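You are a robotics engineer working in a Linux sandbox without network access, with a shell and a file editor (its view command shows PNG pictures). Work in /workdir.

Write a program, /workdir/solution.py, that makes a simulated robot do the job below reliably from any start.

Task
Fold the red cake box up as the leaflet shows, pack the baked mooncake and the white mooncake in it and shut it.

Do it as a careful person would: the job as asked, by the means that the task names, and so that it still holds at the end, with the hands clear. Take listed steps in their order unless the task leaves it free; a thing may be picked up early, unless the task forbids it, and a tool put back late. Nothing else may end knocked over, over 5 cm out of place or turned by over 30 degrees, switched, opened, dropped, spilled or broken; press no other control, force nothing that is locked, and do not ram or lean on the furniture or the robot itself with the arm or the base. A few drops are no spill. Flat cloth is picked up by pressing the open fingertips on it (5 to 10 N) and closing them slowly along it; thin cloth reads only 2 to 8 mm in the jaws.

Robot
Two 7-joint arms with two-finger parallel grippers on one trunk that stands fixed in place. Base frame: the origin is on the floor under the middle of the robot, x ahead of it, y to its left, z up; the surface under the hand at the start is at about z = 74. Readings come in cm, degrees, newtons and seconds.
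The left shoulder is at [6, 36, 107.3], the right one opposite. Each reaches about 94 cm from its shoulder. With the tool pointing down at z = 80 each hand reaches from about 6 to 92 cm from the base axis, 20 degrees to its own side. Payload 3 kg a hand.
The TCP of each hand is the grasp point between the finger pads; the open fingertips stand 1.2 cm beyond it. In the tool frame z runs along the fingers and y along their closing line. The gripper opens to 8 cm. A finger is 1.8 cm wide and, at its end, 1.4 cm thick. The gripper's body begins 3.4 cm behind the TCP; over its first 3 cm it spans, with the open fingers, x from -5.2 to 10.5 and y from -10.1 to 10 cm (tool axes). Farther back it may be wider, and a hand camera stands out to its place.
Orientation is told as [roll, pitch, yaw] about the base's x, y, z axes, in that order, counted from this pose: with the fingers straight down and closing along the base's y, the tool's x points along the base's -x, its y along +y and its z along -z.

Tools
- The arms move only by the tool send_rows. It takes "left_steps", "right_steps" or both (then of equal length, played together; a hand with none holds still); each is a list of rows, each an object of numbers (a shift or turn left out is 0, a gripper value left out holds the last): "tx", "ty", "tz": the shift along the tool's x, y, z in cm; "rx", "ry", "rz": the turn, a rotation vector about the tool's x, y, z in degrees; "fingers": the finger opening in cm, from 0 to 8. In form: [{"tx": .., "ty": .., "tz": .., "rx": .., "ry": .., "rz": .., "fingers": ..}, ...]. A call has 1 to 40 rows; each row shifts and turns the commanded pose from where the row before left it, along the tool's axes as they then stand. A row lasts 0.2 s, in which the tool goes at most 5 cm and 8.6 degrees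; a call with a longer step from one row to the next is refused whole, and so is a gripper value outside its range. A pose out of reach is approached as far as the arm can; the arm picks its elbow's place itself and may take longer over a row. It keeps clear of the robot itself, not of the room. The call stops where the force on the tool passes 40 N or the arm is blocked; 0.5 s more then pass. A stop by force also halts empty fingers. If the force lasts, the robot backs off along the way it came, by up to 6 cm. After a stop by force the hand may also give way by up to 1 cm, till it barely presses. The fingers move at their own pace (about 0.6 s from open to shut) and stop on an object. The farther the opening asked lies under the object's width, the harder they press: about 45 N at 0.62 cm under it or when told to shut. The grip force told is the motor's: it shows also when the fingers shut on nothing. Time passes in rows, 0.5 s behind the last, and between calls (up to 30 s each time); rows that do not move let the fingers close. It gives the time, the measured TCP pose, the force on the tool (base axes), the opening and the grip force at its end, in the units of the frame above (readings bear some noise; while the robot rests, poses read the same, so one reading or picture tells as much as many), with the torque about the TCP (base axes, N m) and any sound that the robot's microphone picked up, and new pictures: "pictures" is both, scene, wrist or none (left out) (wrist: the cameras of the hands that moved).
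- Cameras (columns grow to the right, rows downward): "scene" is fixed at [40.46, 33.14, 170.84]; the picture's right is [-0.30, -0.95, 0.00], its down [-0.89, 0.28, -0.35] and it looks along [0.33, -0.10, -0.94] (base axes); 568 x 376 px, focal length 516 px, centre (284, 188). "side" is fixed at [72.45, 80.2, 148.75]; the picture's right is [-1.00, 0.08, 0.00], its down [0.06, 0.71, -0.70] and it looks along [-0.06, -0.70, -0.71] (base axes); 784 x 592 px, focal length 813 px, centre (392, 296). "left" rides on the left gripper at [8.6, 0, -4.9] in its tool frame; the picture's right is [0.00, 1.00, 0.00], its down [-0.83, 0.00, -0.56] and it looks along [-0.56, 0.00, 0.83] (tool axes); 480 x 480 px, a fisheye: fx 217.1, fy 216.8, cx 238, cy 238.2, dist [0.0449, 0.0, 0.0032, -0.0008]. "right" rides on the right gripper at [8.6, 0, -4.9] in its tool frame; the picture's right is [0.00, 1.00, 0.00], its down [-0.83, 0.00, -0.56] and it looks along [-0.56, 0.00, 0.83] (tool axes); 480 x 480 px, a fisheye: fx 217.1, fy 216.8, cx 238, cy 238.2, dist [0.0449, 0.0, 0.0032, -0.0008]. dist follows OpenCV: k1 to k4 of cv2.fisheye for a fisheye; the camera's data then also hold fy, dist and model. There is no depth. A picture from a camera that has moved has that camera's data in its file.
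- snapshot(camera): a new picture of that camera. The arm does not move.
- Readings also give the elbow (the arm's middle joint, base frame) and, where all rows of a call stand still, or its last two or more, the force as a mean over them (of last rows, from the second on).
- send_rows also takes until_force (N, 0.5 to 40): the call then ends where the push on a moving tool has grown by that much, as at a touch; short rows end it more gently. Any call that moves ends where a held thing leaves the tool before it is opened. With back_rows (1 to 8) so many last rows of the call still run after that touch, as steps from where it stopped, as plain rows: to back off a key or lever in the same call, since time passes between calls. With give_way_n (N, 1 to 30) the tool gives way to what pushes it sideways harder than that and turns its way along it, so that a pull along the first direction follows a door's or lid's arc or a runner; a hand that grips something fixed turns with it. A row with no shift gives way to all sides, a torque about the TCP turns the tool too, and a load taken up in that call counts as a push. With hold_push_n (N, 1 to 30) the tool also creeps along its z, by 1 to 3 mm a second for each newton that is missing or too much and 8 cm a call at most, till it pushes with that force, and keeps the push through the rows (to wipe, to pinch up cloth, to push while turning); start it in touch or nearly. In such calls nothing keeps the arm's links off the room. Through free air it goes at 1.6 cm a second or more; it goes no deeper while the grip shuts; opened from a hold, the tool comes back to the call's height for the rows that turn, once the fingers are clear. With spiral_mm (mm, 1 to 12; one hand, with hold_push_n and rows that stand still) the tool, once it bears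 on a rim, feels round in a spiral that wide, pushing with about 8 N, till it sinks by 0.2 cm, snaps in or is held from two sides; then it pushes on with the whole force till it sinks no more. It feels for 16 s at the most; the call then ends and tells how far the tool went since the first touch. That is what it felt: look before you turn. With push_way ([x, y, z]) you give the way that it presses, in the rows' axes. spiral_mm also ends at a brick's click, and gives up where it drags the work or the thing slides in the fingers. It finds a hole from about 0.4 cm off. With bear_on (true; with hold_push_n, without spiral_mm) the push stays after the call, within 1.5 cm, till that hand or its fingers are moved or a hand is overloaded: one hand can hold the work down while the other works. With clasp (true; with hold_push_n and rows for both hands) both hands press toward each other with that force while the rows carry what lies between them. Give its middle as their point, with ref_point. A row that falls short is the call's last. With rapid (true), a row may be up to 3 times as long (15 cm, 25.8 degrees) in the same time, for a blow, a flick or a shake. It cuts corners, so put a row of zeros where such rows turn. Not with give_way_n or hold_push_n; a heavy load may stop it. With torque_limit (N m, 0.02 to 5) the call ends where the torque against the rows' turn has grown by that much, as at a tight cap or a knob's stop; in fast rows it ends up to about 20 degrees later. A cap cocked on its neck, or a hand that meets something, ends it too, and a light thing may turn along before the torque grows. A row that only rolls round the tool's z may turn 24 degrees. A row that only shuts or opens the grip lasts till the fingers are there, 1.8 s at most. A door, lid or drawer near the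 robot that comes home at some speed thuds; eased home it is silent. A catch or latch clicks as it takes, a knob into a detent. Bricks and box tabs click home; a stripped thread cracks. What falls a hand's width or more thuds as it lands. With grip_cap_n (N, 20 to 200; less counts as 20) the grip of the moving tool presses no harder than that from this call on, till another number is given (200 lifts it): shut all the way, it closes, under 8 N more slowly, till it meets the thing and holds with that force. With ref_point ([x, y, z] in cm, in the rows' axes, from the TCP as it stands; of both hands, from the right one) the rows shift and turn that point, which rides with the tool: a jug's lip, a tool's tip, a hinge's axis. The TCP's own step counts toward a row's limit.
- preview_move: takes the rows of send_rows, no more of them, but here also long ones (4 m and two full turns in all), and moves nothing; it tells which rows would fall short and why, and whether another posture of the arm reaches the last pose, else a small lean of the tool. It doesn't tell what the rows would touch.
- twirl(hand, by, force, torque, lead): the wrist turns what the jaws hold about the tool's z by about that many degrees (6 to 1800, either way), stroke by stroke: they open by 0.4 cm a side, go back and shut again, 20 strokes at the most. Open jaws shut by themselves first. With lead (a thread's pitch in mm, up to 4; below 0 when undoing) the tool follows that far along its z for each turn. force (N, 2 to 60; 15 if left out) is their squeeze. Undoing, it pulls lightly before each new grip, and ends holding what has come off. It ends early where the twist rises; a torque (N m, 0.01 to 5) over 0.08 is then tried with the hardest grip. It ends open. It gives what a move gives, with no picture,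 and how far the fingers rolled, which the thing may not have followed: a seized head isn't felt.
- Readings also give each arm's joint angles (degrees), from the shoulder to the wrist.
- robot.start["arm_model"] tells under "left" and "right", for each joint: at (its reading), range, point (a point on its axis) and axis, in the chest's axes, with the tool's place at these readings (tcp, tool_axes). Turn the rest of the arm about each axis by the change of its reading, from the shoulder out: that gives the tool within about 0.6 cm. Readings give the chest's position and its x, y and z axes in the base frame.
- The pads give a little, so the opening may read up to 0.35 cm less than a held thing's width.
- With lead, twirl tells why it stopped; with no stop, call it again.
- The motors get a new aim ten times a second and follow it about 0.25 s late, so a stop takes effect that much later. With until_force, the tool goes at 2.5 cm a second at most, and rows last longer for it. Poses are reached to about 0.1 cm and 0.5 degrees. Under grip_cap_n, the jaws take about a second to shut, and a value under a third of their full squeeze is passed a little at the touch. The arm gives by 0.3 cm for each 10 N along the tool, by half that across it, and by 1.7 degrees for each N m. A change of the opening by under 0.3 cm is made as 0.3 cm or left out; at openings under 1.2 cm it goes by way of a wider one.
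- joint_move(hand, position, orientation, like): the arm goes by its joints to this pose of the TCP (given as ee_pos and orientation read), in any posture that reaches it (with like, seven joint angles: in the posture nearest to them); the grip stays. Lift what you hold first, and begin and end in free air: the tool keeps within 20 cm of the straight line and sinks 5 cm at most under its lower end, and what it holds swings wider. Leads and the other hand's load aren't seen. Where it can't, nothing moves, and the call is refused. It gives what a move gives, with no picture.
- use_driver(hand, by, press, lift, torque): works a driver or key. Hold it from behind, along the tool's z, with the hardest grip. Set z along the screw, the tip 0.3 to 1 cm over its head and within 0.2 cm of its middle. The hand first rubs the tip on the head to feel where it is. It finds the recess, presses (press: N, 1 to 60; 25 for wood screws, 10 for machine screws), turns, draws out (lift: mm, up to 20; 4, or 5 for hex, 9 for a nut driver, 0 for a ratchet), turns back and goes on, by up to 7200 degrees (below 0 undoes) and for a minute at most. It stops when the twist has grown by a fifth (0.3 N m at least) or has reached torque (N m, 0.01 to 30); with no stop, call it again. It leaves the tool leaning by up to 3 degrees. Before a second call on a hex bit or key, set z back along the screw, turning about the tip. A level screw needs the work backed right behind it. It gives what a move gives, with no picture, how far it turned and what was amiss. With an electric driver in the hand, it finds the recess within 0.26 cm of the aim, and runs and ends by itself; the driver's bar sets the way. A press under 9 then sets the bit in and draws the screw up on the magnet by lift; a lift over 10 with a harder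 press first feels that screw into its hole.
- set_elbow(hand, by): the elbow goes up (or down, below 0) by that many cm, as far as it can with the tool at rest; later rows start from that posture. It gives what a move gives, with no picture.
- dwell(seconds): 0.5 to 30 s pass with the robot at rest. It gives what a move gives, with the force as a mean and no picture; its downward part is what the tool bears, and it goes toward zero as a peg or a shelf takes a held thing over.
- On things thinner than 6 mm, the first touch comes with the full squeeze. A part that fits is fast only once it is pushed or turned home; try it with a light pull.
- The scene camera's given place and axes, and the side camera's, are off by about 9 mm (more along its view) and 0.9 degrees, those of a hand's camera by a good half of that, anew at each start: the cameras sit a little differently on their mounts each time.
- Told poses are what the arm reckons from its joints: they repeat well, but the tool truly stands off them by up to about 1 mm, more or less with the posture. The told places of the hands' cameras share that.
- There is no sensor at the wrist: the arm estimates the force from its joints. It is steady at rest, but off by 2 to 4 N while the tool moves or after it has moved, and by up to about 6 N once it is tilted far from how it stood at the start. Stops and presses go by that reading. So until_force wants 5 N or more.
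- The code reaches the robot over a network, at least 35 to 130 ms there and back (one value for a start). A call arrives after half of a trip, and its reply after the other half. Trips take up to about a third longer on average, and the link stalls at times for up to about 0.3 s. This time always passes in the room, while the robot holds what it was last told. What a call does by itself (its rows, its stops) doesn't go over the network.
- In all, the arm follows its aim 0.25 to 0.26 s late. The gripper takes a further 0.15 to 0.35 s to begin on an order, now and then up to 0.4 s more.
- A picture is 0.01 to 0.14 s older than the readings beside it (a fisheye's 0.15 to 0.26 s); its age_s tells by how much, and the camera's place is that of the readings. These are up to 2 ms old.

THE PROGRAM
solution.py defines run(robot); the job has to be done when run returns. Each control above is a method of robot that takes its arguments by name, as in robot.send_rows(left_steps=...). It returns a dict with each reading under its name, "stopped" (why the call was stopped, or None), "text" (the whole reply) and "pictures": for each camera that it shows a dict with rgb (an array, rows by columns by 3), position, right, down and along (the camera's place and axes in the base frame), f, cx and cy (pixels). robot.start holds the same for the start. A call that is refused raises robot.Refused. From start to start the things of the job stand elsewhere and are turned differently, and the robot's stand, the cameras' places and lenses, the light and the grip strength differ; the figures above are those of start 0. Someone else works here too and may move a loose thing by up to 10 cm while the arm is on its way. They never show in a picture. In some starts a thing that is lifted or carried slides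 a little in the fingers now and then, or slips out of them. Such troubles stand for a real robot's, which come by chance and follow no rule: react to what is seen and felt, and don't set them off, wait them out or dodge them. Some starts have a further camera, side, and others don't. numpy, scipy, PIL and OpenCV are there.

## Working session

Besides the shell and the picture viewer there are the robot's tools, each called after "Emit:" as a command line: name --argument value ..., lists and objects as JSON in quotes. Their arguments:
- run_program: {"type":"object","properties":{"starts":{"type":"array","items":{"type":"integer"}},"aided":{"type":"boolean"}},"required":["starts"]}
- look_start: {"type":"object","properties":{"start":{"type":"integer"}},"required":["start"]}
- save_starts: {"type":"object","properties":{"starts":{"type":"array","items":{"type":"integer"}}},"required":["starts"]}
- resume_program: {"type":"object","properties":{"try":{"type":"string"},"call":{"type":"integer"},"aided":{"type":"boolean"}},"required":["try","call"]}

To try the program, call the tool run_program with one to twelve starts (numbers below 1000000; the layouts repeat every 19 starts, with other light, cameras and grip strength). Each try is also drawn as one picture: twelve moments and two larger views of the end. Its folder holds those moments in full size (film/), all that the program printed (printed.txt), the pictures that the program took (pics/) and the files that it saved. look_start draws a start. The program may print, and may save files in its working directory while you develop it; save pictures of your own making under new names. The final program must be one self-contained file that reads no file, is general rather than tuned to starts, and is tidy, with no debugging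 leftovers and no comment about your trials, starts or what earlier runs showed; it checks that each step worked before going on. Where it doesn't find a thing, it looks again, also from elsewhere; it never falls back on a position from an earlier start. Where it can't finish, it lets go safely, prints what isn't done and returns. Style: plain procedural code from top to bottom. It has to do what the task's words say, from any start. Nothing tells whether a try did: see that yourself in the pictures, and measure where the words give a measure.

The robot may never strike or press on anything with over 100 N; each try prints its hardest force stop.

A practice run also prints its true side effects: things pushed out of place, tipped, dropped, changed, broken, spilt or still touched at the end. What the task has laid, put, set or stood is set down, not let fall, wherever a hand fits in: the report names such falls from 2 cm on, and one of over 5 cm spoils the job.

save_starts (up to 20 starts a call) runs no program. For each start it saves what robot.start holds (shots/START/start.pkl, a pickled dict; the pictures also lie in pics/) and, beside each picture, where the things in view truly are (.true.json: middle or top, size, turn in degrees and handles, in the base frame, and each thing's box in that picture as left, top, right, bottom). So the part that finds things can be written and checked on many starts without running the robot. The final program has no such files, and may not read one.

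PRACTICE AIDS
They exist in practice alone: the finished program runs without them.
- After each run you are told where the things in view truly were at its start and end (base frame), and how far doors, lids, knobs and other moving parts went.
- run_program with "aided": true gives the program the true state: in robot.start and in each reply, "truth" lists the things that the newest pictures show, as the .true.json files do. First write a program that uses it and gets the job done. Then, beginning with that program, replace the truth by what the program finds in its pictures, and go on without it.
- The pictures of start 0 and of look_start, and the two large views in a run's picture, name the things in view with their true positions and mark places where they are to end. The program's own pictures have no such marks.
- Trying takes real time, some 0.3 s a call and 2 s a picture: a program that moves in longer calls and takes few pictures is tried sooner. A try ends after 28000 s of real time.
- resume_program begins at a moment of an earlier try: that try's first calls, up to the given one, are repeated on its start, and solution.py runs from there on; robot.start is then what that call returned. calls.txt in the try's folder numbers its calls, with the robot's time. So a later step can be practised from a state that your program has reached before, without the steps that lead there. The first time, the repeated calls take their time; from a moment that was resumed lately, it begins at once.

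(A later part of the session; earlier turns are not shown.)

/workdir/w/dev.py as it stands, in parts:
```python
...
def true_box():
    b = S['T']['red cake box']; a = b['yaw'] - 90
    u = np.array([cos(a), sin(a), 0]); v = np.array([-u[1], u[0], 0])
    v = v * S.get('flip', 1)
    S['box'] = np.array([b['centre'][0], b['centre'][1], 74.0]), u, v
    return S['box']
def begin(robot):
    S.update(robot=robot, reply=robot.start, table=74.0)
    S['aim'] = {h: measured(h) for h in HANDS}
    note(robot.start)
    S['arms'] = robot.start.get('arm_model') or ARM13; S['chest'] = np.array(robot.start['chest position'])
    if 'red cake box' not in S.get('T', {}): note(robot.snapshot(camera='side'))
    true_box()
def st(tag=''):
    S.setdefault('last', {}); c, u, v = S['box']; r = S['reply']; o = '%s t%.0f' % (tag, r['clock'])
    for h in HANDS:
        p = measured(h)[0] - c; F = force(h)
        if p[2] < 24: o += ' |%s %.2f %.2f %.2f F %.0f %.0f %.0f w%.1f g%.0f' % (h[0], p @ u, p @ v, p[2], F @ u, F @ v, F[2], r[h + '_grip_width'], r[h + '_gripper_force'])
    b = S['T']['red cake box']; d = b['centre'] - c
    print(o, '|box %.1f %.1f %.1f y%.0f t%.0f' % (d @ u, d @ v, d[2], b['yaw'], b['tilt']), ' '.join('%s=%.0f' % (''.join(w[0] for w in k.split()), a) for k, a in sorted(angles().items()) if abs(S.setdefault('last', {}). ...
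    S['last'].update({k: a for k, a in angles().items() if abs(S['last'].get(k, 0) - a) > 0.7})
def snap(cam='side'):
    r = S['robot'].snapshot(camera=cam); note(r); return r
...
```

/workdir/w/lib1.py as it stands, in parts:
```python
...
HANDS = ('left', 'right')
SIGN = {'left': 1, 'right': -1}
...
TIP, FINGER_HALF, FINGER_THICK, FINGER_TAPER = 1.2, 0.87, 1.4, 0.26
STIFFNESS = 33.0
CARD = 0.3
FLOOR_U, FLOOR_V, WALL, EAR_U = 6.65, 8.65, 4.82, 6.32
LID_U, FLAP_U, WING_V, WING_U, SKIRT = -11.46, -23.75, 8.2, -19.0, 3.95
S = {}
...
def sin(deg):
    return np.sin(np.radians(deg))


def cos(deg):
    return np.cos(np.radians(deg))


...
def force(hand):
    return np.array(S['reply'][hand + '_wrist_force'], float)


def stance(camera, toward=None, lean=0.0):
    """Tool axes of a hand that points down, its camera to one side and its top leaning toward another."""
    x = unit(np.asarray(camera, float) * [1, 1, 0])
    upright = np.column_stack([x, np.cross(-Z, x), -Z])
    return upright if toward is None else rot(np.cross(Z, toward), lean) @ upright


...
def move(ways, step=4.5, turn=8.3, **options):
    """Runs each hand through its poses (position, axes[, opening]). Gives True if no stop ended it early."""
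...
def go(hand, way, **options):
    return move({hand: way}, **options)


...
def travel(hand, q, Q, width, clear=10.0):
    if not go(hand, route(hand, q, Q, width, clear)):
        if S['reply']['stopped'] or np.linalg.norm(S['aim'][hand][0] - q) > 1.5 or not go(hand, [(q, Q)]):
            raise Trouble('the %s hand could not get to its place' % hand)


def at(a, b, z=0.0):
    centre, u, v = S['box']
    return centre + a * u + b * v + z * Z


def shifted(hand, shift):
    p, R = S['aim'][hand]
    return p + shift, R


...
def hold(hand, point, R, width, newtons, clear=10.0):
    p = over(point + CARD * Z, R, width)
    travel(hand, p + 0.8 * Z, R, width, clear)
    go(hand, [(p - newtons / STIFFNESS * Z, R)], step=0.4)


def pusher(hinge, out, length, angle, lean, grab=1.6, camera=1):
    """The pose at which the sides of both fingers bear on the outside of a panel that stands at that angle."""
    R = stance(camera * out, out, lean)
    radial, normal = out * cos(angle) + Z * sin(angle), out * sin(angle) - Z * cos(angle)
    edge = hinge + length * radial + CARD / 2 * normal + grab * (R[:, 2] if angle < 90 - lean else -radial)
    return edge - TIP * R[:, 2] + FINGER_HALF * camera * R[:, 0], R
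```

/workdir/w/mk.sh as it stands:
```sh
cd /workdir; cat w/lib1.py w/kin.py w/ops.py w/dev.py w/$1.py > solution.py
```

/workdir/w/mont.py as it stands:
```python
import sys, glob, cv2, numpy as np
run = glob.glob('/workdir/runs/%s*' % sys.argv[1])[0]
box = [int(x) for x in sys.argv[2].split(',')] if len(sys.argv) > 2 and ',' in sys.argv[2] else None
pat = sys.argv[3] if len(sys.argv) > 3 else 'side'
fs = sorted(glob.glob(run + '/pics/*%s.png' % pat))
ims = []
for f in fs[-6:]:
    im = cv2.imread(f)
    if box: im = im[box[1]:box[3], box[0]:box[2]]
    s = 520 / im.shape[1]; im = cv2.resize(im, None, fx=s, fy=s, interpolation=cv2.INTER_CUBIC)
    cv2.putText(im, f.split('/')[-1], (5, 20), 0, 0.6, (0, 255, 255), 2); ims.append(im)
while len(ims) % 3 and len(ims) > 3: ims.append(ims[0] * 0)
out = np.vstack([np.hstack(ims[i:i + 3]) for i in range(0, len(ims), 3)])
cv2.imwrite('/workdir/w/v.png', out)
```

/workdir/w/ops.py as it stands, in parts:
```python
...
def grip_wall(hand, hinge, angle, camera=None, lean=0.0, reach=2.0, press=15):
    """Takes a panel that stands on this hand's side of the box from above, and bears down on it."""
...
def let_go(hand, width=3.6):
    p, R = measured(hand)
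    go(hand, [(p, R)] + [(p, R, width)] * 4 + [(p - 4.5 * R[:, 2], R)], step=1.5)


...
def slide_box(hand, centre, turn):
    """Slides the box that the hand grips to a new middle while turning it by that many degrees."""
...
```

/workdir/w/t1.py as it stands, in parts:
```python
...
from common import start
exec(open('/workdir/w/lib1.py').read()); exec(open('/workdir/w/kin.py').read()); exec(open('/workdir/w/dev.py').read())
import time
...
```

```bash
cd /workdir
sed -n '148,180p' runs/026_start13/calls.txt | tr '\n' ';'
python - <<'E'
s=open('/workdir/w/lib1.py').read()
old=s[s.index("def pusher("):]
new='''def pusher(hinge, out, length, angle, lean, grab=1.6):
    """The pose at which both fingers bear on the outside of a panel that stands at that angle."""
    R = stance(out, out, lean)
    radial, normal = out * cos(angle) + Z * sin(angle), out * sin(angle) - Z * cos(angle)
    edge = hinge + length * radial + grab * (R[:, 2] if angle < 90 - lean else -radial)
    edge += (CARD / 2 + 2 * FINGER_HALF * (max(0, -sin(angle + lean)) if angle > 90 else 0)) * normal
    return edge - TIP * R[:, 2] + FINGER_HALF * R[:, 0], R
'''
open('/workdir/w/lib1.py','w').write(s.replace(old,new))
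E
cat > w/f11.py <<'E'

def lid_pose(b, l, lean, grab):
    c, u, v = S['box']
    return pusher(at(-FLOOR_U - WALL * cos(b), 0, 0.15 + WALL * sin(b)), -u, LID_U - FLAP_U, b + l, lean, grab)

def run(robot):
    begin(robot); c, u, v = true_box()
    hold('right', at(-13.8, 0), stance(u, u, 20), 7, 25); st('hold lid')
    H = at(FLAP_U, 0, 0.15)
    arc = lambda a: pusher(H, -u, SKIRT, a, 45, np.interp(a, [20, 60, 135, 170], [1.6, 1.2, 1.0, 0.3]))
    p, R = arc(-2)
    travel('left', p - 2 * u, R, 5); go('left', [(p, R)], step=0.6); st('under')
    for a0, a1 in [(0, 45), (45, 90), (90, 135), (135, 155), (155, 178), (170, 80)]:
        ok = go('left', [arc(a) for a in np.linspace(a0, a1, int(abs(a1 - a0) / 8) + 2)[1:]]); st('F %d' % a1)
        if not ok: return
    move({h: [shifted(h, 8 * Z + SIGN[h] * -3 * u)] for h in HANDS}); st('up')
    go('left', [shifted('left', np.array([0, 22, 4.]))])
    c, u, v = true_box()
    grip_wall('right', at(0, FLOOR_V, 0.15), 90, -u, 0, press=0); st('grip')
    slide_box('right', np.array([49, -19., 74]), 0); st('slid')
    let_go('right'); c, u, v = true_box(); snap()
    hold('right', at(6.3, 0, 4.8), stance(u, u, 40), 8, 18, 10); st('hold wall')
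    p, R = lid_pose(-1, 0, 45, 1.6)
    travel('left', p - 2 * u, R, 8); go('left', [(p, R)], step=0.6); st('under')
    way = lambda t: lid_pose(np.interp(t, [0, 110, 160, 180], [0, 88, 85, 90]), t - np.interp(t, [0, 110, 160, 180], [0, 88, 85, 90]), np.interp(t, [140, 160], [45, 20]), np.interp(t, [45, 75], [1.6, 3.5]))
    for a0, a1 in [(0, 30), (30, 60), (60, 90), (90, 110), (110, 135)]:
        ok = go('left', [way(a) for a in np.linspace(a0, a1, 9)[1:]]); st('L %d' % a1)
        if not ok: return
    snap()
    go('right', [shifted('right', 1.5 * Z + u), shifted('right', 3 * Z + 6 * u)]); st('holder off')
    for a0, a1 in [(135, 150), (150, 160), (160, 165), (165, 170), (170, 175), (175, 181)]:
        ok = go('left', [way(a) for a in np.linspace(a0, a1, 5)[1:]]); st('L %d' % a1)
        if a1 in (160, 170): snap()
        if not ok: return
    go('left', [shifted('left', -0.3 * Z)]); st('press')
    go('left', [shifted('left', 8 * Z - 6 * u)], step=1); st('off')
    go('left', [shifted('left', 8 * Z - 12 * u)]); st('off')
    snap()
E
sh w/mk.sh f11
```

```text
148 267.4 s send_rows;149 268.6 s send_rows;150 271.4 s send_rows;151 273.1 s send_rows;152 274.5 s send_rows;153 275.6 s send_rows;154 277.6 s send_rows;155 279.4 s send_rows;156 281.1 s send_rows;157 284.1 s send_rows;158 285.8 s send_rows;159 287.4 s send_rows;160 290.7 s send_rows;161 292.0 s send_rows;162 294.9 s send_rows;163 295.6 s send_rows;164 297.6 s send_rows;165 300.5 s send_rows;166 303.3 s send_rows;167 305.4 s send_rows;168 306.7 s send_rows;169 308.9 s send_rows;170 310.2 s send_rows;171 312.0 s send_rows;172 313.7 s send_rows;173 315.8 s send_rows;174 317.0 s send_rows;175 318.1 s send_rows;176 318.2 s snapshot;177 320.2 s send_rows;178 322.0 s send_rows;179 322.0 s snapshot;
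```

Emit:
resume_program --try "026_start13" --call 166 --aided true

```text
start 13: the program ran to its end; ended at 318 s after 9 calls; force stops 1, the hardest at 41 N; side effects: cake box lid is still touched; cake box flap is still touched; picture: runs/027_start13/film.png
truly, at the start (base frame, cm): red cake box middle [49.4, -31.2, 74.1], turned 94.0 degrees; baked mooncake middle [90.2, -31.5, 76.1], turned 7.0 degrees; red cake box inside top [49.2, -31.2, 74.3], turned 94.0 degrees; white mooncake middle [81.4, -29.5, 76.1], turned 7.0 degrees; red cake box back wall middle [40.3, -31.8, 74.1], turned to -0.0 degrees (shut 90.0, open 0.0); red cake box lid middle [31.8, -32.4, 74.1], turned to -0.0 degrees (shut 90.0, open 0.0); red cake box left lid wing middle [32.2, -42.4, 74.1], turned to 0.0 degrees (shut 90.0, open 0.0); red cake box left back ear middle [41.2, -42.8, 74.1], turned to 0.0 degrees (shut 90.0, open 0.0); red cake box lid flap middle [23.7, -33.0, 74.1], turned to 0.0 degrees (shut 90.0, open 0.0); red cake box right lid wing middle [30.8, -22.5, 74.1], turned to 0.0 degrees (shut 90.0, open 0.0); red cake box left side middle [50.2, -42.2, 74.1], turned to 0.0 degrees (shut 90.0, open 0.0); red cake box right back ear middle [39.6, -20.8, 74.1], turned to 0.0 degrees (shut 90.0, open 0.0); red cake box right side middle [48.6, -20.1, 74.1], turned to 0.0 degrees (shut 90.0, open 0.0); red cake box front wall middle [58.4, -30.5, 74.1], turned to -0.0 degrees (shut 90.0, open 0.0); red cake box left front ear middle [59.4, -41.5, 74.1], turned to -0.0 degrees (shut 90.0, open 0.0); red cake box wall top middle [61.2, -30.3, 74.1], turned to -0.0 degrees (shut 90.0, open 0.0)
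truly, at the end (base frame, cm): red cake box middle [52.3, -37.6, 74.1], turned -1.0 degrees; baked mooncake middle [90.2, -31.5, 76.1], turned 7.0 degrees; white mooncake middle [81.4, -29.5, 76.1], turned 7.0 degrees; red cake box lid flap middle [52.5, -12.5, 77.6], turned to 33.3 degrees (shut 90.0, open 0.0); red cake box lid middle [52.4, -20.0, 75.2], turned to 9.7 degrees (shut 90.0, open 0.0); red cake box back wall middle [52.4, -28.5, 74.2], turned to 0.1 degrees (shut 90.0, open 0.0); red cake box left lid wing middle [44.5, -20.0, 77.0], turned to 98.4 degrees (shut 90.0, open 0.0); red cake box right lid wing middle [60.6, -20.1, 77.0], turned to 91.3 degrees (shut 90.0, open 0.0); red cake box left back ear middle [46.3, -30.6, 76.5], turned to 76.5 degrees (shut 90.0, open 0.0); red cake box right back ear middle [58.4, -30.8, 76.6], turned to 79.8 degrees (shut 90.0, open 0.0); red cake box right side middle [61.0, -37.6, 76.6], turned to 88.8 degrees (shut 90.0, open 0.0); red cake box left side middle [43.6, -37.5, 76.6], turned to 90.6 degrees (shut 90.0, open 0.0); red cake box inner wall middle [52.2, -43.5, 76.7], turned to 98.0 degrees (shut 90.0, open 0.0); red cake box wall top middle [52.2, -43.9, 79.0], turned to 81.0 degrees (shut 90.0, open 0.0); cake board middle [85.8, -30.5, 74.4], turned 77.0 degrees; cake box leaflet middle [56.8, -61.5, 87.3], turned -162.0 degrees
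truly, parts that move: red cake box back wall turns from 90 (shut) to 0 (open) degrees: -0 at the start, -0.1 to 0.1 on the way, 0.1 at the end; red cake box lid turns from 90 (shut) to 0 (open) degrees: -0 at the start, -0 to 13.1 on the way, 9.7 at the end; red cake box left lid wing turns from 90 (shut) to 0 (open) degrees: 0 at the start, 0 to 172 on the way, 98.4 at the end; red cake box left back ear turns from 90 (shut) to 0 (open) degrees: 0 at the start, 0 to 76.5 on the way, 76.5 at the end; red cake box lid flap turns from 90 (shut) to 0 (open) degrees: 0 at the start, 0 to 38.4 on the way, 33.3 at the end; red cake box right lid wing turns from 90 (shut) to 0 (open) degrees: 0 at the start, 0 to 172 on the way, 91.3 at the end; red cake box left side turns from 90 (shut) to 0 (open) degrees: 0 at the start, 0 to 90.6 on the way, 90.6 at the end; red cake box right back ear turns from 90 (shut) to 0 (open) degrees: 0 at the start, 0 to 79.8 on the way, 79.8 at the end
hold lid t307 |l -42.44 3.17 13.08 F -1 -1 -1 w5.0 g0 |r -14.31 0.01 1.73 F 1 -4 19 w7.0 g1 |box 0.0 0.0 0.2 y0 t0 fw=90 iw=98 lbe=76 llw=98 ls=91 rbe=80 rlw=91 rs=89 wt=81 
under t310 |l -28.14 0.01 -1.00 F -3 -0 -1 w5.0 g0 |r -14.30 0.02 1.73 F 1 -5 18 w7.0 g0 |box 0.0 0.0 0.2 y0 t0 lf=1 
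F 45 t312 |l -27.25 0.06 2.09 F -1 0 -3 w5.0 g0 |r -14.25 0.00 1.81 F 0 -6 22 w7.0 g1 |box 0.0 0.0 0.2 y0 t0 l=2 lf=38 
F 90 t314 |l -25.68 0.01 3.10 F -6 -1 -6 w5.0 g0 |r -14.20 0.04 2.14 F 2 -8 32 w7.0 g1 |box 0.0 0.0 0.1 y0 t0 l=11 lf=36 
F 135 t316 |l -24.21 0.25 2.54 F -21 -4 -3 w5.0 g0 |r -13.74 0.30 2.19 F 12 -4 30 w7.0 g0 |box 0.5 0.2 0.1 y0 t0 l=13 lf=36 
F 155 t317 |l -23.89 0.39 2.53 F -32 -1 -1 w5.0 g0 |r -13.43 0.39 2.21 F 20 -2 30 w7.0 g0 |box 0.8 0.3 0.2 y0 t0  
  ! left stopped in row 3 (right hand): the force on the tool passed its limit at 41 N (the readings are from after the stop); the commanded pose is now the measured one [0.51 1.66 0.02] [ 0.21 -0.2   0.21] stopped in row 3 (right hand): the force on the tool passed its limit at 41 N (the readings are from after the stop); the commanded pose is now the measured one
F 178 t318 |l -23.27 0.51 1.87 F -2 0 -3 w5.0 g0 |r -12.82 0.57 2.21 F 0 0 4 w7.0 g0 |box 2.0 0.4 0.1 y0 t0 l=10 lf=34 stopped in row 3 (right hand): the force on the tool passed its limit at 41 N (the readings are from after the stop); the commanded pose is now the measured one
```

```bash
cd /workdir; cat runs/027*/printed.txt | cut -c1-230 | head -14; python w/mont.py 027 330,140,700,480
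```

```text
hold lid t307 |l -42.44 3.17 13.08 F -1 -1 -1 w5.0 g0 |r -14.31 0.01 1.73 F 1 -4 19 w7.0 g1 |box 0.0 0.0 0.2 y0 t0 fw=90 iw=98 lbe=76 llw=98 ls=91 rbe=80 rlw=91 rs=89 wt=81 
under t310 |l -28.14 0.01 -1.00 F -3 -0 -1 w5.0 g0 |r -14.30 0.02 1.73 F 1 -5 18 w7.0 g0 |box 0.0 0.0 0.2 y0 t0 lf=1 
F 45 t312 |l -27.25 0.06 2.09 F -1 0 -3 w5.0 g0 |r -14.25 0.00 1.81 F 0 -6 22 w7.0 g1 |box 0.0 0.0 0.2 y0 t0 l=2 lf=38 
F 90 t314 |l -25.68 0.01 3.10 F -6 -1 -6 w5.0 g0 |r -14.20 0.04 2.14 F 2 -8 32 w7.0 g1 |box 0.0 0.0 0.1 y0 t0 l=11 lf=36 
F 135 t316 |l -24.21 0.25 2.54 F -21 -4 -3 w5.0 g0 |r -13.74 0.30 2.19 F 12 -4 30 w7.0 g0 |box 0.5 0.2 0.1 y0 t0 l=13 lf=36 
F 155 t317 |l -23.89 0.39 2.53 F -32 -1 -1 w5.0 g0 |r -13.43 0.39 2.21 F 20 -2 30 w7.0 g0 |box 0.8 0.3 0.2 y0 t0  
  ! left stopped in row 3 (right hand): the force on the tool passed its limit at 41 N (the readings are from after the stop); the commanded pose is now the measured one [0.51 1.66 0.02] [ 0.21 -0.2   0.21] stopped in row 3 (right
F 178 t318 |l -23.27 0.51 1.87 F -2 0 -3 w5.0 g0 |r -12.82 0.57 2.21 F 0 0 4 w7.0 g0 |box 2.0 0.4 0.1 y0 t0 l=10 lf=34 stopped in row 3 (right hand): the force on the tool passed its limit at 41 N (the readings are from after the Traceback (most recent call last):
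  File "/workdir/w/mont.py", line 13, in <module>
    out = np.vstack([np.hstack(ims[i:i + 3]) for i in range(0, len(ims), 3)])
    return _nx.concatenate(arrs, 0, dtype=dtype, casting=casting)
           ~~~~~~~~~~~~~~~^^^^^^^^^^^^^^^^^^^^^^^^^^^^^^^^^^^^^^^
ValueError: need at least one array to concatenate
```

View /workdir/w/v.png

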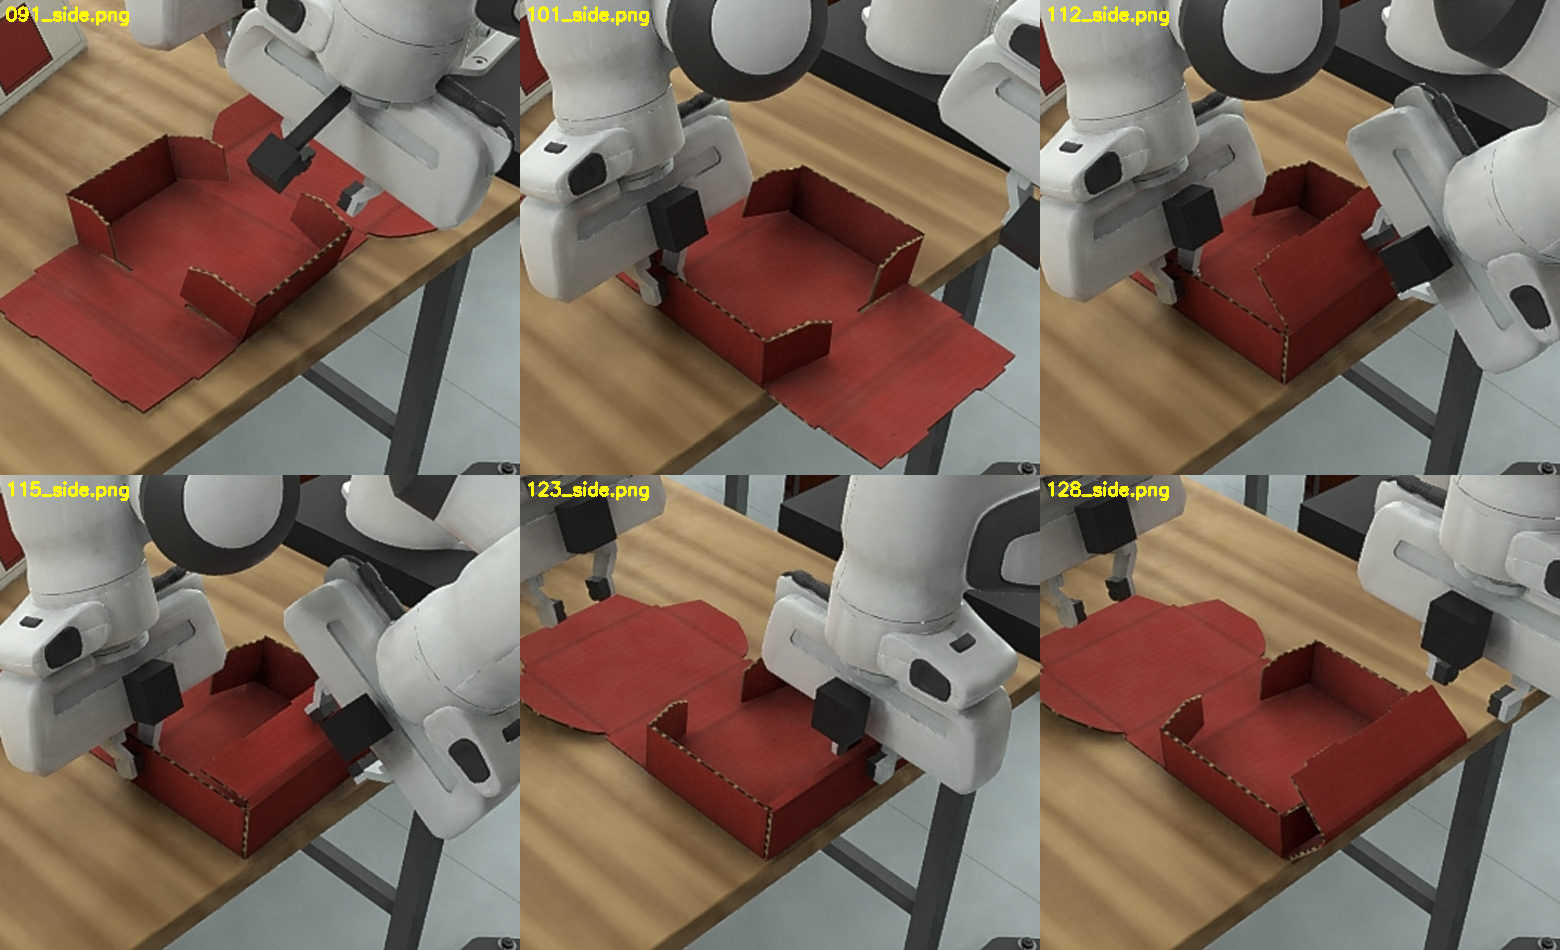

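```bash
cd /workdir
python - <<'E'
s=open('/workdir/w/lib1.py').read()
s=s.replace("""    go(hand, [(p - newtons / STIFFNESS * Z, R)], step=0.4)
""","""    go(hand, [(p - newtons / STIFFNESS * Z, R)], step=0.4)
    missing = newtons - force(hand)[2]
    if missing > 3:
        go(hand, [shifted(hand, -min(missing, 15) / STIFFNESS * Z)])
""")
open('/workdir/w/lib1.py','w').write(s)
s=open('/workdir/w/f11.py').read()
s=s.replace("pusher(H, -u, SKIRT, a, 45, np.interp(a, [20, 60, 135, 170], [1.6, 1.2, 1.0, 0.3]))","pusher(H, -u, SKIRT, a, np.interp(a, [15, 45, 90, 150], [35, 12, 15, 45]), np.interp(a, [0, 20, 75, 100, 135, 170], [1.7, 0.8, 1.5, 1.3, 1.0, 0.3]))")
s=s.replace("[(0, 45), (45, 90), (90, 135), (135, 155)","[(0, 20), (20, 45), (45, 70), (70, 90), (90, 135), (135, 155)")
s=s.replace("        if not ok: return\n    move(","        if not ok or S['T']['red cake box lid']['now'] > 6: return\n    move(")
open('/workdir/w/f11.py','w').write(s)
E
sh w/mk.sh f11
```

```text
(no output)
```

Emit:
resume_program --try "026_start13" --call 166 --aided true

```text
start 13: the program ran to its end; ended at 376 s after 45 calls; force stops 0; side effects: none; picture: runs/028_start13/film.png
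truly, at the start (base frame, cm): red cake box middle [49.4, -31.2, 74.1], turned 94.0 degrees; baked mooncake middle [90.2, -31.5, 76.1], turned 7.0 degrees; red cake box inside top [49.2, -31.2, 74.3], turned 94.0 degrees; white mooncake middle [81.4, -29.5, 76.1], turned 7.0 degrees; red cake box back wall middle [40.3, -31.8, 74.1], turned to -0.0 degrees (shut 90.0, open 0.0); red cake box lid middle [31.8, -32.4, 74.1], turned to -0.0 degrees (shut 90.0, open 0.0); red cake box left lid wing middle [32.2, -42.4, 74.1], turned to 0.0 degrees (shut 90.0, open 0.0); red cake box left back ear middle [41.2, -42.8, 74.1], turned to 0.0 degrees (shut 90.0, open 0.0); red cake box lid flap middle [23.7, -33.0, 74.1], turned to 0.0 degrees (shut 90.0, open 0.0); red cake box right lid wing middle [30.8, -22.5, 74.1], turned to 0.0 degrees (shut 90.0, open 0.0); red cake box left side middle [50.2, -42.2, 74.1], turned to 0.0 degrees (shut 90.0, open 0.0); red cake box right back ear middle [39.6, -20.8, 74.1], turned to 0.0 degrees (shut 90.0, open 0.0); red cake box right side middle [48.6, -20.1, 74.1], turned to 0.0 degrees (shut 90.0, open 0.0); red cake box front wall middle [58.4, -30.5, 74.1], turned to -0.0 degrees (shut 90.0, open 0.0); red cake box left front ear middle [59.4, -41.5, 74.1], turned to -0.0 degrees (shut 90.0, open 0.0); red cake box wall top middle [61.2, -30.3, 74.1], turned to -0.0 degrees (shut 90.0, open 0.0)
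truly, at the end (base frame, cm): red cake box middle [49.0, -22.8, 74.1], turned 0.0 degrees; baked mooncake middle [90.2, -31.5, 76.1], turned 7.0 degrees; red cake box inside top [49.0, -22.6, 74.3], turned 0.0 degrees; white mooncake middle [81.4, -29.5, 76.1], turned 7.0 degrees; red cake box wall top middle [49.0, -29.1, 79.0], turned to 83.0 degrees (shut 90.0, open 0.0); red cake box front wall middle [49.0, -29.5, 76.6], turned to 89.4 degrees (shut 90.0, open 0.0); red cake box inner wall middle [49.0, -28.8, 76.7], turned to 96.1 degrees (shut 90.0, open 0.0); red cake box left side middle [40.3, -22.8, 76.6], turned to 88.7 degrees (shut 90.0, open 0.0); red cake box right side middle [57.7, -22.8, 76.6], turned to 88.7 degrees (shut 90.0, open 0.0); red cake box lid flap middle [49.0, -15.3, 88.0], turned to 87.3 degrees (shut 90.0, open 0.0); red cake box left back ear middle [43.0, -17.0, 76.6], turned to 101.2 degrees (shut 90.0, open 0.0); red cake box right back ear middle [55.1, -17.0, 76.6], turned to 102.1 degrees (shut 90.0, open 0.0); red cake box lid middle [49.0, -12.5, 82.0], turned to 75.8 degrees (shut 90.0, open 0.0); red cake box left lid wing middle [41.1, -14.3, 82.1], turned to 98.4 degrees (shut 90.0, open 0.0); red cake box right lid wing middle [57.2, -14.3, 82.1], turned to 91.4 degrees (shut 90.0, open 0.0); red cake box back wall middle [49.0, -13.9, 75.0], turned to 21.8 degrees (shut 90.0, open 0.0)
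truly, parts that move: red cake box back wall turns from 90 (shut) to 0 (open) degrees: -0 at the start, -0.9 to 51.3 on the way, 21.8 at the end; red cake box lid turns from 90 (shut) to 0 (open) degrees: -0 at the start, -0.1 to 127.4 on the way, 75.8 at the end; red cake box left lid wing turns from 90 (shut) to 0 (open) degrees: 0 at the start, 0 to 117.3 on the way, 98.4 at the end; red cake box left back ear turns from 90 (shut) to 0 (open) degrees: 0 at the start, 0 to 172 on the way, 101.2 at the end; red cake box lid flap turns from 90 (shut) to 0 (open) degrees: 0 at the start, -0.6 to 171.2 on the way, 87.3 at the end; red cake box right lid wing turns from 90 (shut) to 0 (open) degrees: 0 at the start, 0 to 110.4 on the way, 91.4 at the end; red cake box left side turns from 90 (shut) to 0 (open) degrees: 0 at the start, 0 to 90.6 on the way, 88.7 at the end; red cake box right back ear turns from 90 (shut) to 0 (open) degrees: 0 at the start, 0 to 172 on the way, 102.1 at the end
41 |box -0.1 -0.1 0.2 y0 t0 rs=90 
slid t338 |l -33.88 2.84 15.46 F 1 -0 -1 w5.0 g0 |r -0.20 8.62 3.41 F -1 -1 0 w0.3 g41 |box -0.1 0.0 0.2 y0 t0  
hold wall t348 |l -33.57 2.92 15.48 F 1 -0 -1 w5.0 g0 |r 6.28 -0.01 6.70 F -1 -4 18 w8.0 g0 |box 0.0 0.0 0.2 y0 t0 bw=-1 
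under t351 |l -24.11 -0.02 -1.27 F -1 0 -2 w8.0 g0 |r 6.28 -0.01 6.69 F -1 -4 18 w8.0 g0 |box 0.0 0.0 0.2 y0 t0  
L 30 t353 |l -22.17 -0.07 7.21 F -3 -1 -2 w8.0 g0 |r 6.40 0.01 6.69 F 1 -3 18 w8.0 g0 |box 0.0 0.1 0.4 y0 t2 bw=14 fw=90 iw=97 ls=89 l=14 wt=82 
L 60 t355 |l -16.35 -0.05 12.29 F -2 -1 -2 w8.0 g0 |r 6.60 0.07 6.68 F 4 -3 18 w8.0 g0 |box 0.0 0.1 0.7 y0 t5 bw=16 iw=96 lbe=77 l=47 wt=83 
L 90 t357 |l -9.79 -0.01 13.76 F -1 -1 -2 w8.0 g0 |r 6.37 0.07 6.68 F -1 -2 19 w8.0 g0 |box 0.0 0.1 0.3 y0 t1 bw=15 fw=90 l=89 
L 110 t359 |l -5.64 0.07 13.57 F -3 2 0 w8.0 g0 |r 6.51 0.07 6.69 F 3 -2 18 w8.0 g0 |box 0.0 0.1 0.6 y0 t4 bw=35 fw=90 lbe=134 llw=103 l=86 rlw=102 
L 135 t362 |l -2.38 -0.04 11.58 F -1 -0 -0 w8.0 g0 |r 6.40 0.09 6.65 F -0 -1 18 w8.0 g0 |box 0.0 0.1 0.3 y0 t1 bw=51 fw=90 lbe=149 llw=117 l=91 rlw=110 
holder off t363 |l -2.36 0.00 11.59 F 0 -1 -1 w8.0 g0 |r 12.32 -0.01 9.02 F -1 -0 -1 w8.0 g0 |box 2.6 0.1 0.1 y0 t0 bw=36 lbe=138 l=96 rbe=148 
L 150 t364 |l -0.90 0.01 10.21 F -2 1 1 w8.0 g0 |r 12.28 -0.00 9.00 F -1 -0 -0 w8.0 g0 |box 2.8 0.1 0.1 y0 t0 bw=33 lbe=151 l=109 rbe=158 
L 160 t366 |l -0.17 0.03 8.95 F 1 -1 1 w8.0 g0 |r 12.28 0.01 9.00 F -1 1 -1 w8.0 g0 |box 2.8 0.1 0.1 y0 t0 bw=31 lbe=160 l=119 rbe=165 rlw=109 
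L 165 t367 |l 0.25 -0.00 8.47 F -1 -2 2 w8.0 g0 |r 12.28 -0.00 9.00 F -1 0 -1 w8.0 g0 |box 2.9 0.1 0.1 y0 t0 bw=32 lbe=164 llw=115 l=121 rbe=170 rlw=105 
L 170 t368 |l 0.45 0.04 7.93 F -1 -1 2 w8.0 g0 |r 12.28 -0.00 9.00 F -0 1 -1 w8.0 g0 |box 2.9 0.1 0.1 y0 t0 lbe=169 llw=109 l=125 rbe=172 rlw=104 
L 175 t370 |l 0.71 0.03 7.45 F 0 -1 3 w8.0 g0 |r 12.28 -0.00 9.01 F -1 1 -1 w8.0 g0 |box 2.9 0.1 0.1 y0 t0 lbe=172 llw=106 l=127 rlw=106 
L 181 t371 |l 0.89 0.09 7.31 F -3 -3 14 w8.0 g0 |r 12.27 -0.02 9.02 F -1 1 -1 w8.0 g0 |box 2.9 0.2 0.1 y0 t0 bw=34 llw=108 ls=89 rlw=108 
press t372 |l 0.94 0.08 7.22 F -5 -6 18 w8.0 g0 |r 12.27 -0.02 9.03 F -1 1 -1 w8.0 g0 |box 2.9 0.2 0.1 y0 t0 llw=109 rlw=109 
off t374 |l -5.16 0.04 14.18 F 0 0 -2 w8.0 g0 |r 12.28 0.01 9.00 F -2 0 -2 w8.0 g0 |box 4.1 0.1 0.1 y0 t0 bw=24 lbe=101 llw=98 l=82 rbe=102 rlw=92 
off t376 |l -17.22 0.01 22.22 F -0 -1 -1 w8.0 g0 |r 12.29 0.02 9.04 F -1 -1 -0 w8.0 g0 |box 4.1 0.1 0.1 y0 t0 l=76 rs=89
```

```bash
cd /workdir; cat runs/028*/printed.txt | cut -c1-200 | head -13; sed -n '167,212p' runs/028_start13/calls.txt | tr '\n' ';' | sed 's/ s send_rows//g'; python w/mont.py 028 330,160,680,460
```

```text
hold lid t308 |l -42.45 3.16 13.09 F -1 -1 -1 w5.0 g0 |r -14.31 0.01 1.73 F 0 -6 25 w7.0 g1 |box 0.0 0.0 0.2 y0 t0 fw=90 iw=98 lbe=76 lfe=90 llw=98 ls=91 rbe=80 rlw=91 rs=89 wt=81 
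under t311 |l -28.32 0.02 -1.09 F -5 -1 -1 w5.0 g0 |r -14.30 0.03 1.72 F 1 -7 24 w7.0 g1 |box 0.0 0.0 0.2 y0 t0  
F 20 t312 |l -28.54 -0.06 1.17 F -1 1 -4 w5.0 g0 |r -14.30 0.04 1.72 F 0 -7 24 w7.0 g1 |box 0.0 0.0 0.2 y0 t0 lf=21 
F 45 t313 |l -27.70 0.04 2.91 F -7 -2 0 w5.0 g0 |r -14.22 0.07 1.71 F 1 -5 24 w7.0 g1 |box 0.0 0.0 0.2 y0 t0 lf=43 
F 70 t315 |l -26.08 -0.02 3.56 F -3 -1 0 w5.0 g0 |r -14.21 0.08 1.71 F 2 -6 24 w7.0 g1 |box 0.0 0.0 0.2 y0 t0 lf=70 
F 90 t316 |l -25.14 0.04 3.79 F -2 -1 -2 w5.0 g0 |r -14.21 0.08 1.71 F 2 -6 23 w7.0 g0 |box 0.0 0.0 0.2 y0 t0 lf=89 
F 135 t318 |l -23.20 -0.01 2.89 F -2 -1 -0 w5.0 g0 |r -14.21 0.08 1.71 F 2 -6 24 w7.0 g1 |box 0.0 0.0 0.2 y0 t0 lf=134 
F 155 t319 |l -22.62 0.09 2.68 F -6 -2 -0 w5.0 g0 |r -14.21 0.08 1.71 F 2 -6 24 w7.0 g1 |box 0.0 0.0 0.2 y0 t0 lf=148 
F 178 t320 |l -21.69 0.05 2.10 F -2 -2 2 w5.0 g0 |r -14.21 0.08 1.71 F 2 -6 24 w7.0 g1 |box 0.0 0.0 0.2 y0 t0 lf=171 
F 80 t323 |l -25.45 0.02 3.56 F 1 0 -2 w5.0 g0 |r -14.21 0.08 1.71 F 2 -6 24 w7.0 g1 |box 0.0 0.0 0.2 y0 t0 lf=88 
up t324 |l -28.52 -0.03 11.47 F 0 -1 -1 w5.0 g0 |r -11.29 -0.08 8.77 F 1 -0 -1 w7.0 g0 |box 0.1 -0.0 0.2 y0 t0  
grip t335 |l -50.54 -0.04 15.48 F 1 -0 -1 w5.0 g0 |r -0.12 8.64 3.38 F -1 -2 1 w0.3 g41 |box -0.1 -0.1 0.2 y0 t0 rs=90 
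slid t338 |l -33.88 2.84 15.46 F 1 -0 -1 w5.0 g0 |r -0.20 8.62 3.41 F -1 -1 0 w0.3 g41 |box -0.1 0.0 0.2 y0 t0  
167 305.4;168 306.7;169 307.5;170 309.4;171 310.8;172 312.0;173 313.3;174 314.7;175 315.8;176 317.6;177 318.8;178 319.9;179 322.9;180 323.8;181 325.4;182 331.1;183 332.3;184 334.3;185 335.0;186 337.5;187 340.1;188 340.1 s snapshot;189 346.1;190 347.5;191 349.4;192 350.8;193 353.0;194 355.1;195 357.3;196 359.4;197 361.6;198 361.6 s snapshot;199 362.8;200 364.2;201 365.5;202 365.6 s snapshot;203 367.0;204 368.3;205 368.4 s snapshot;206 369.8;207 371.1;208 371.9;209 374.4;210 375.9;211 376.0 s snapshot;
```

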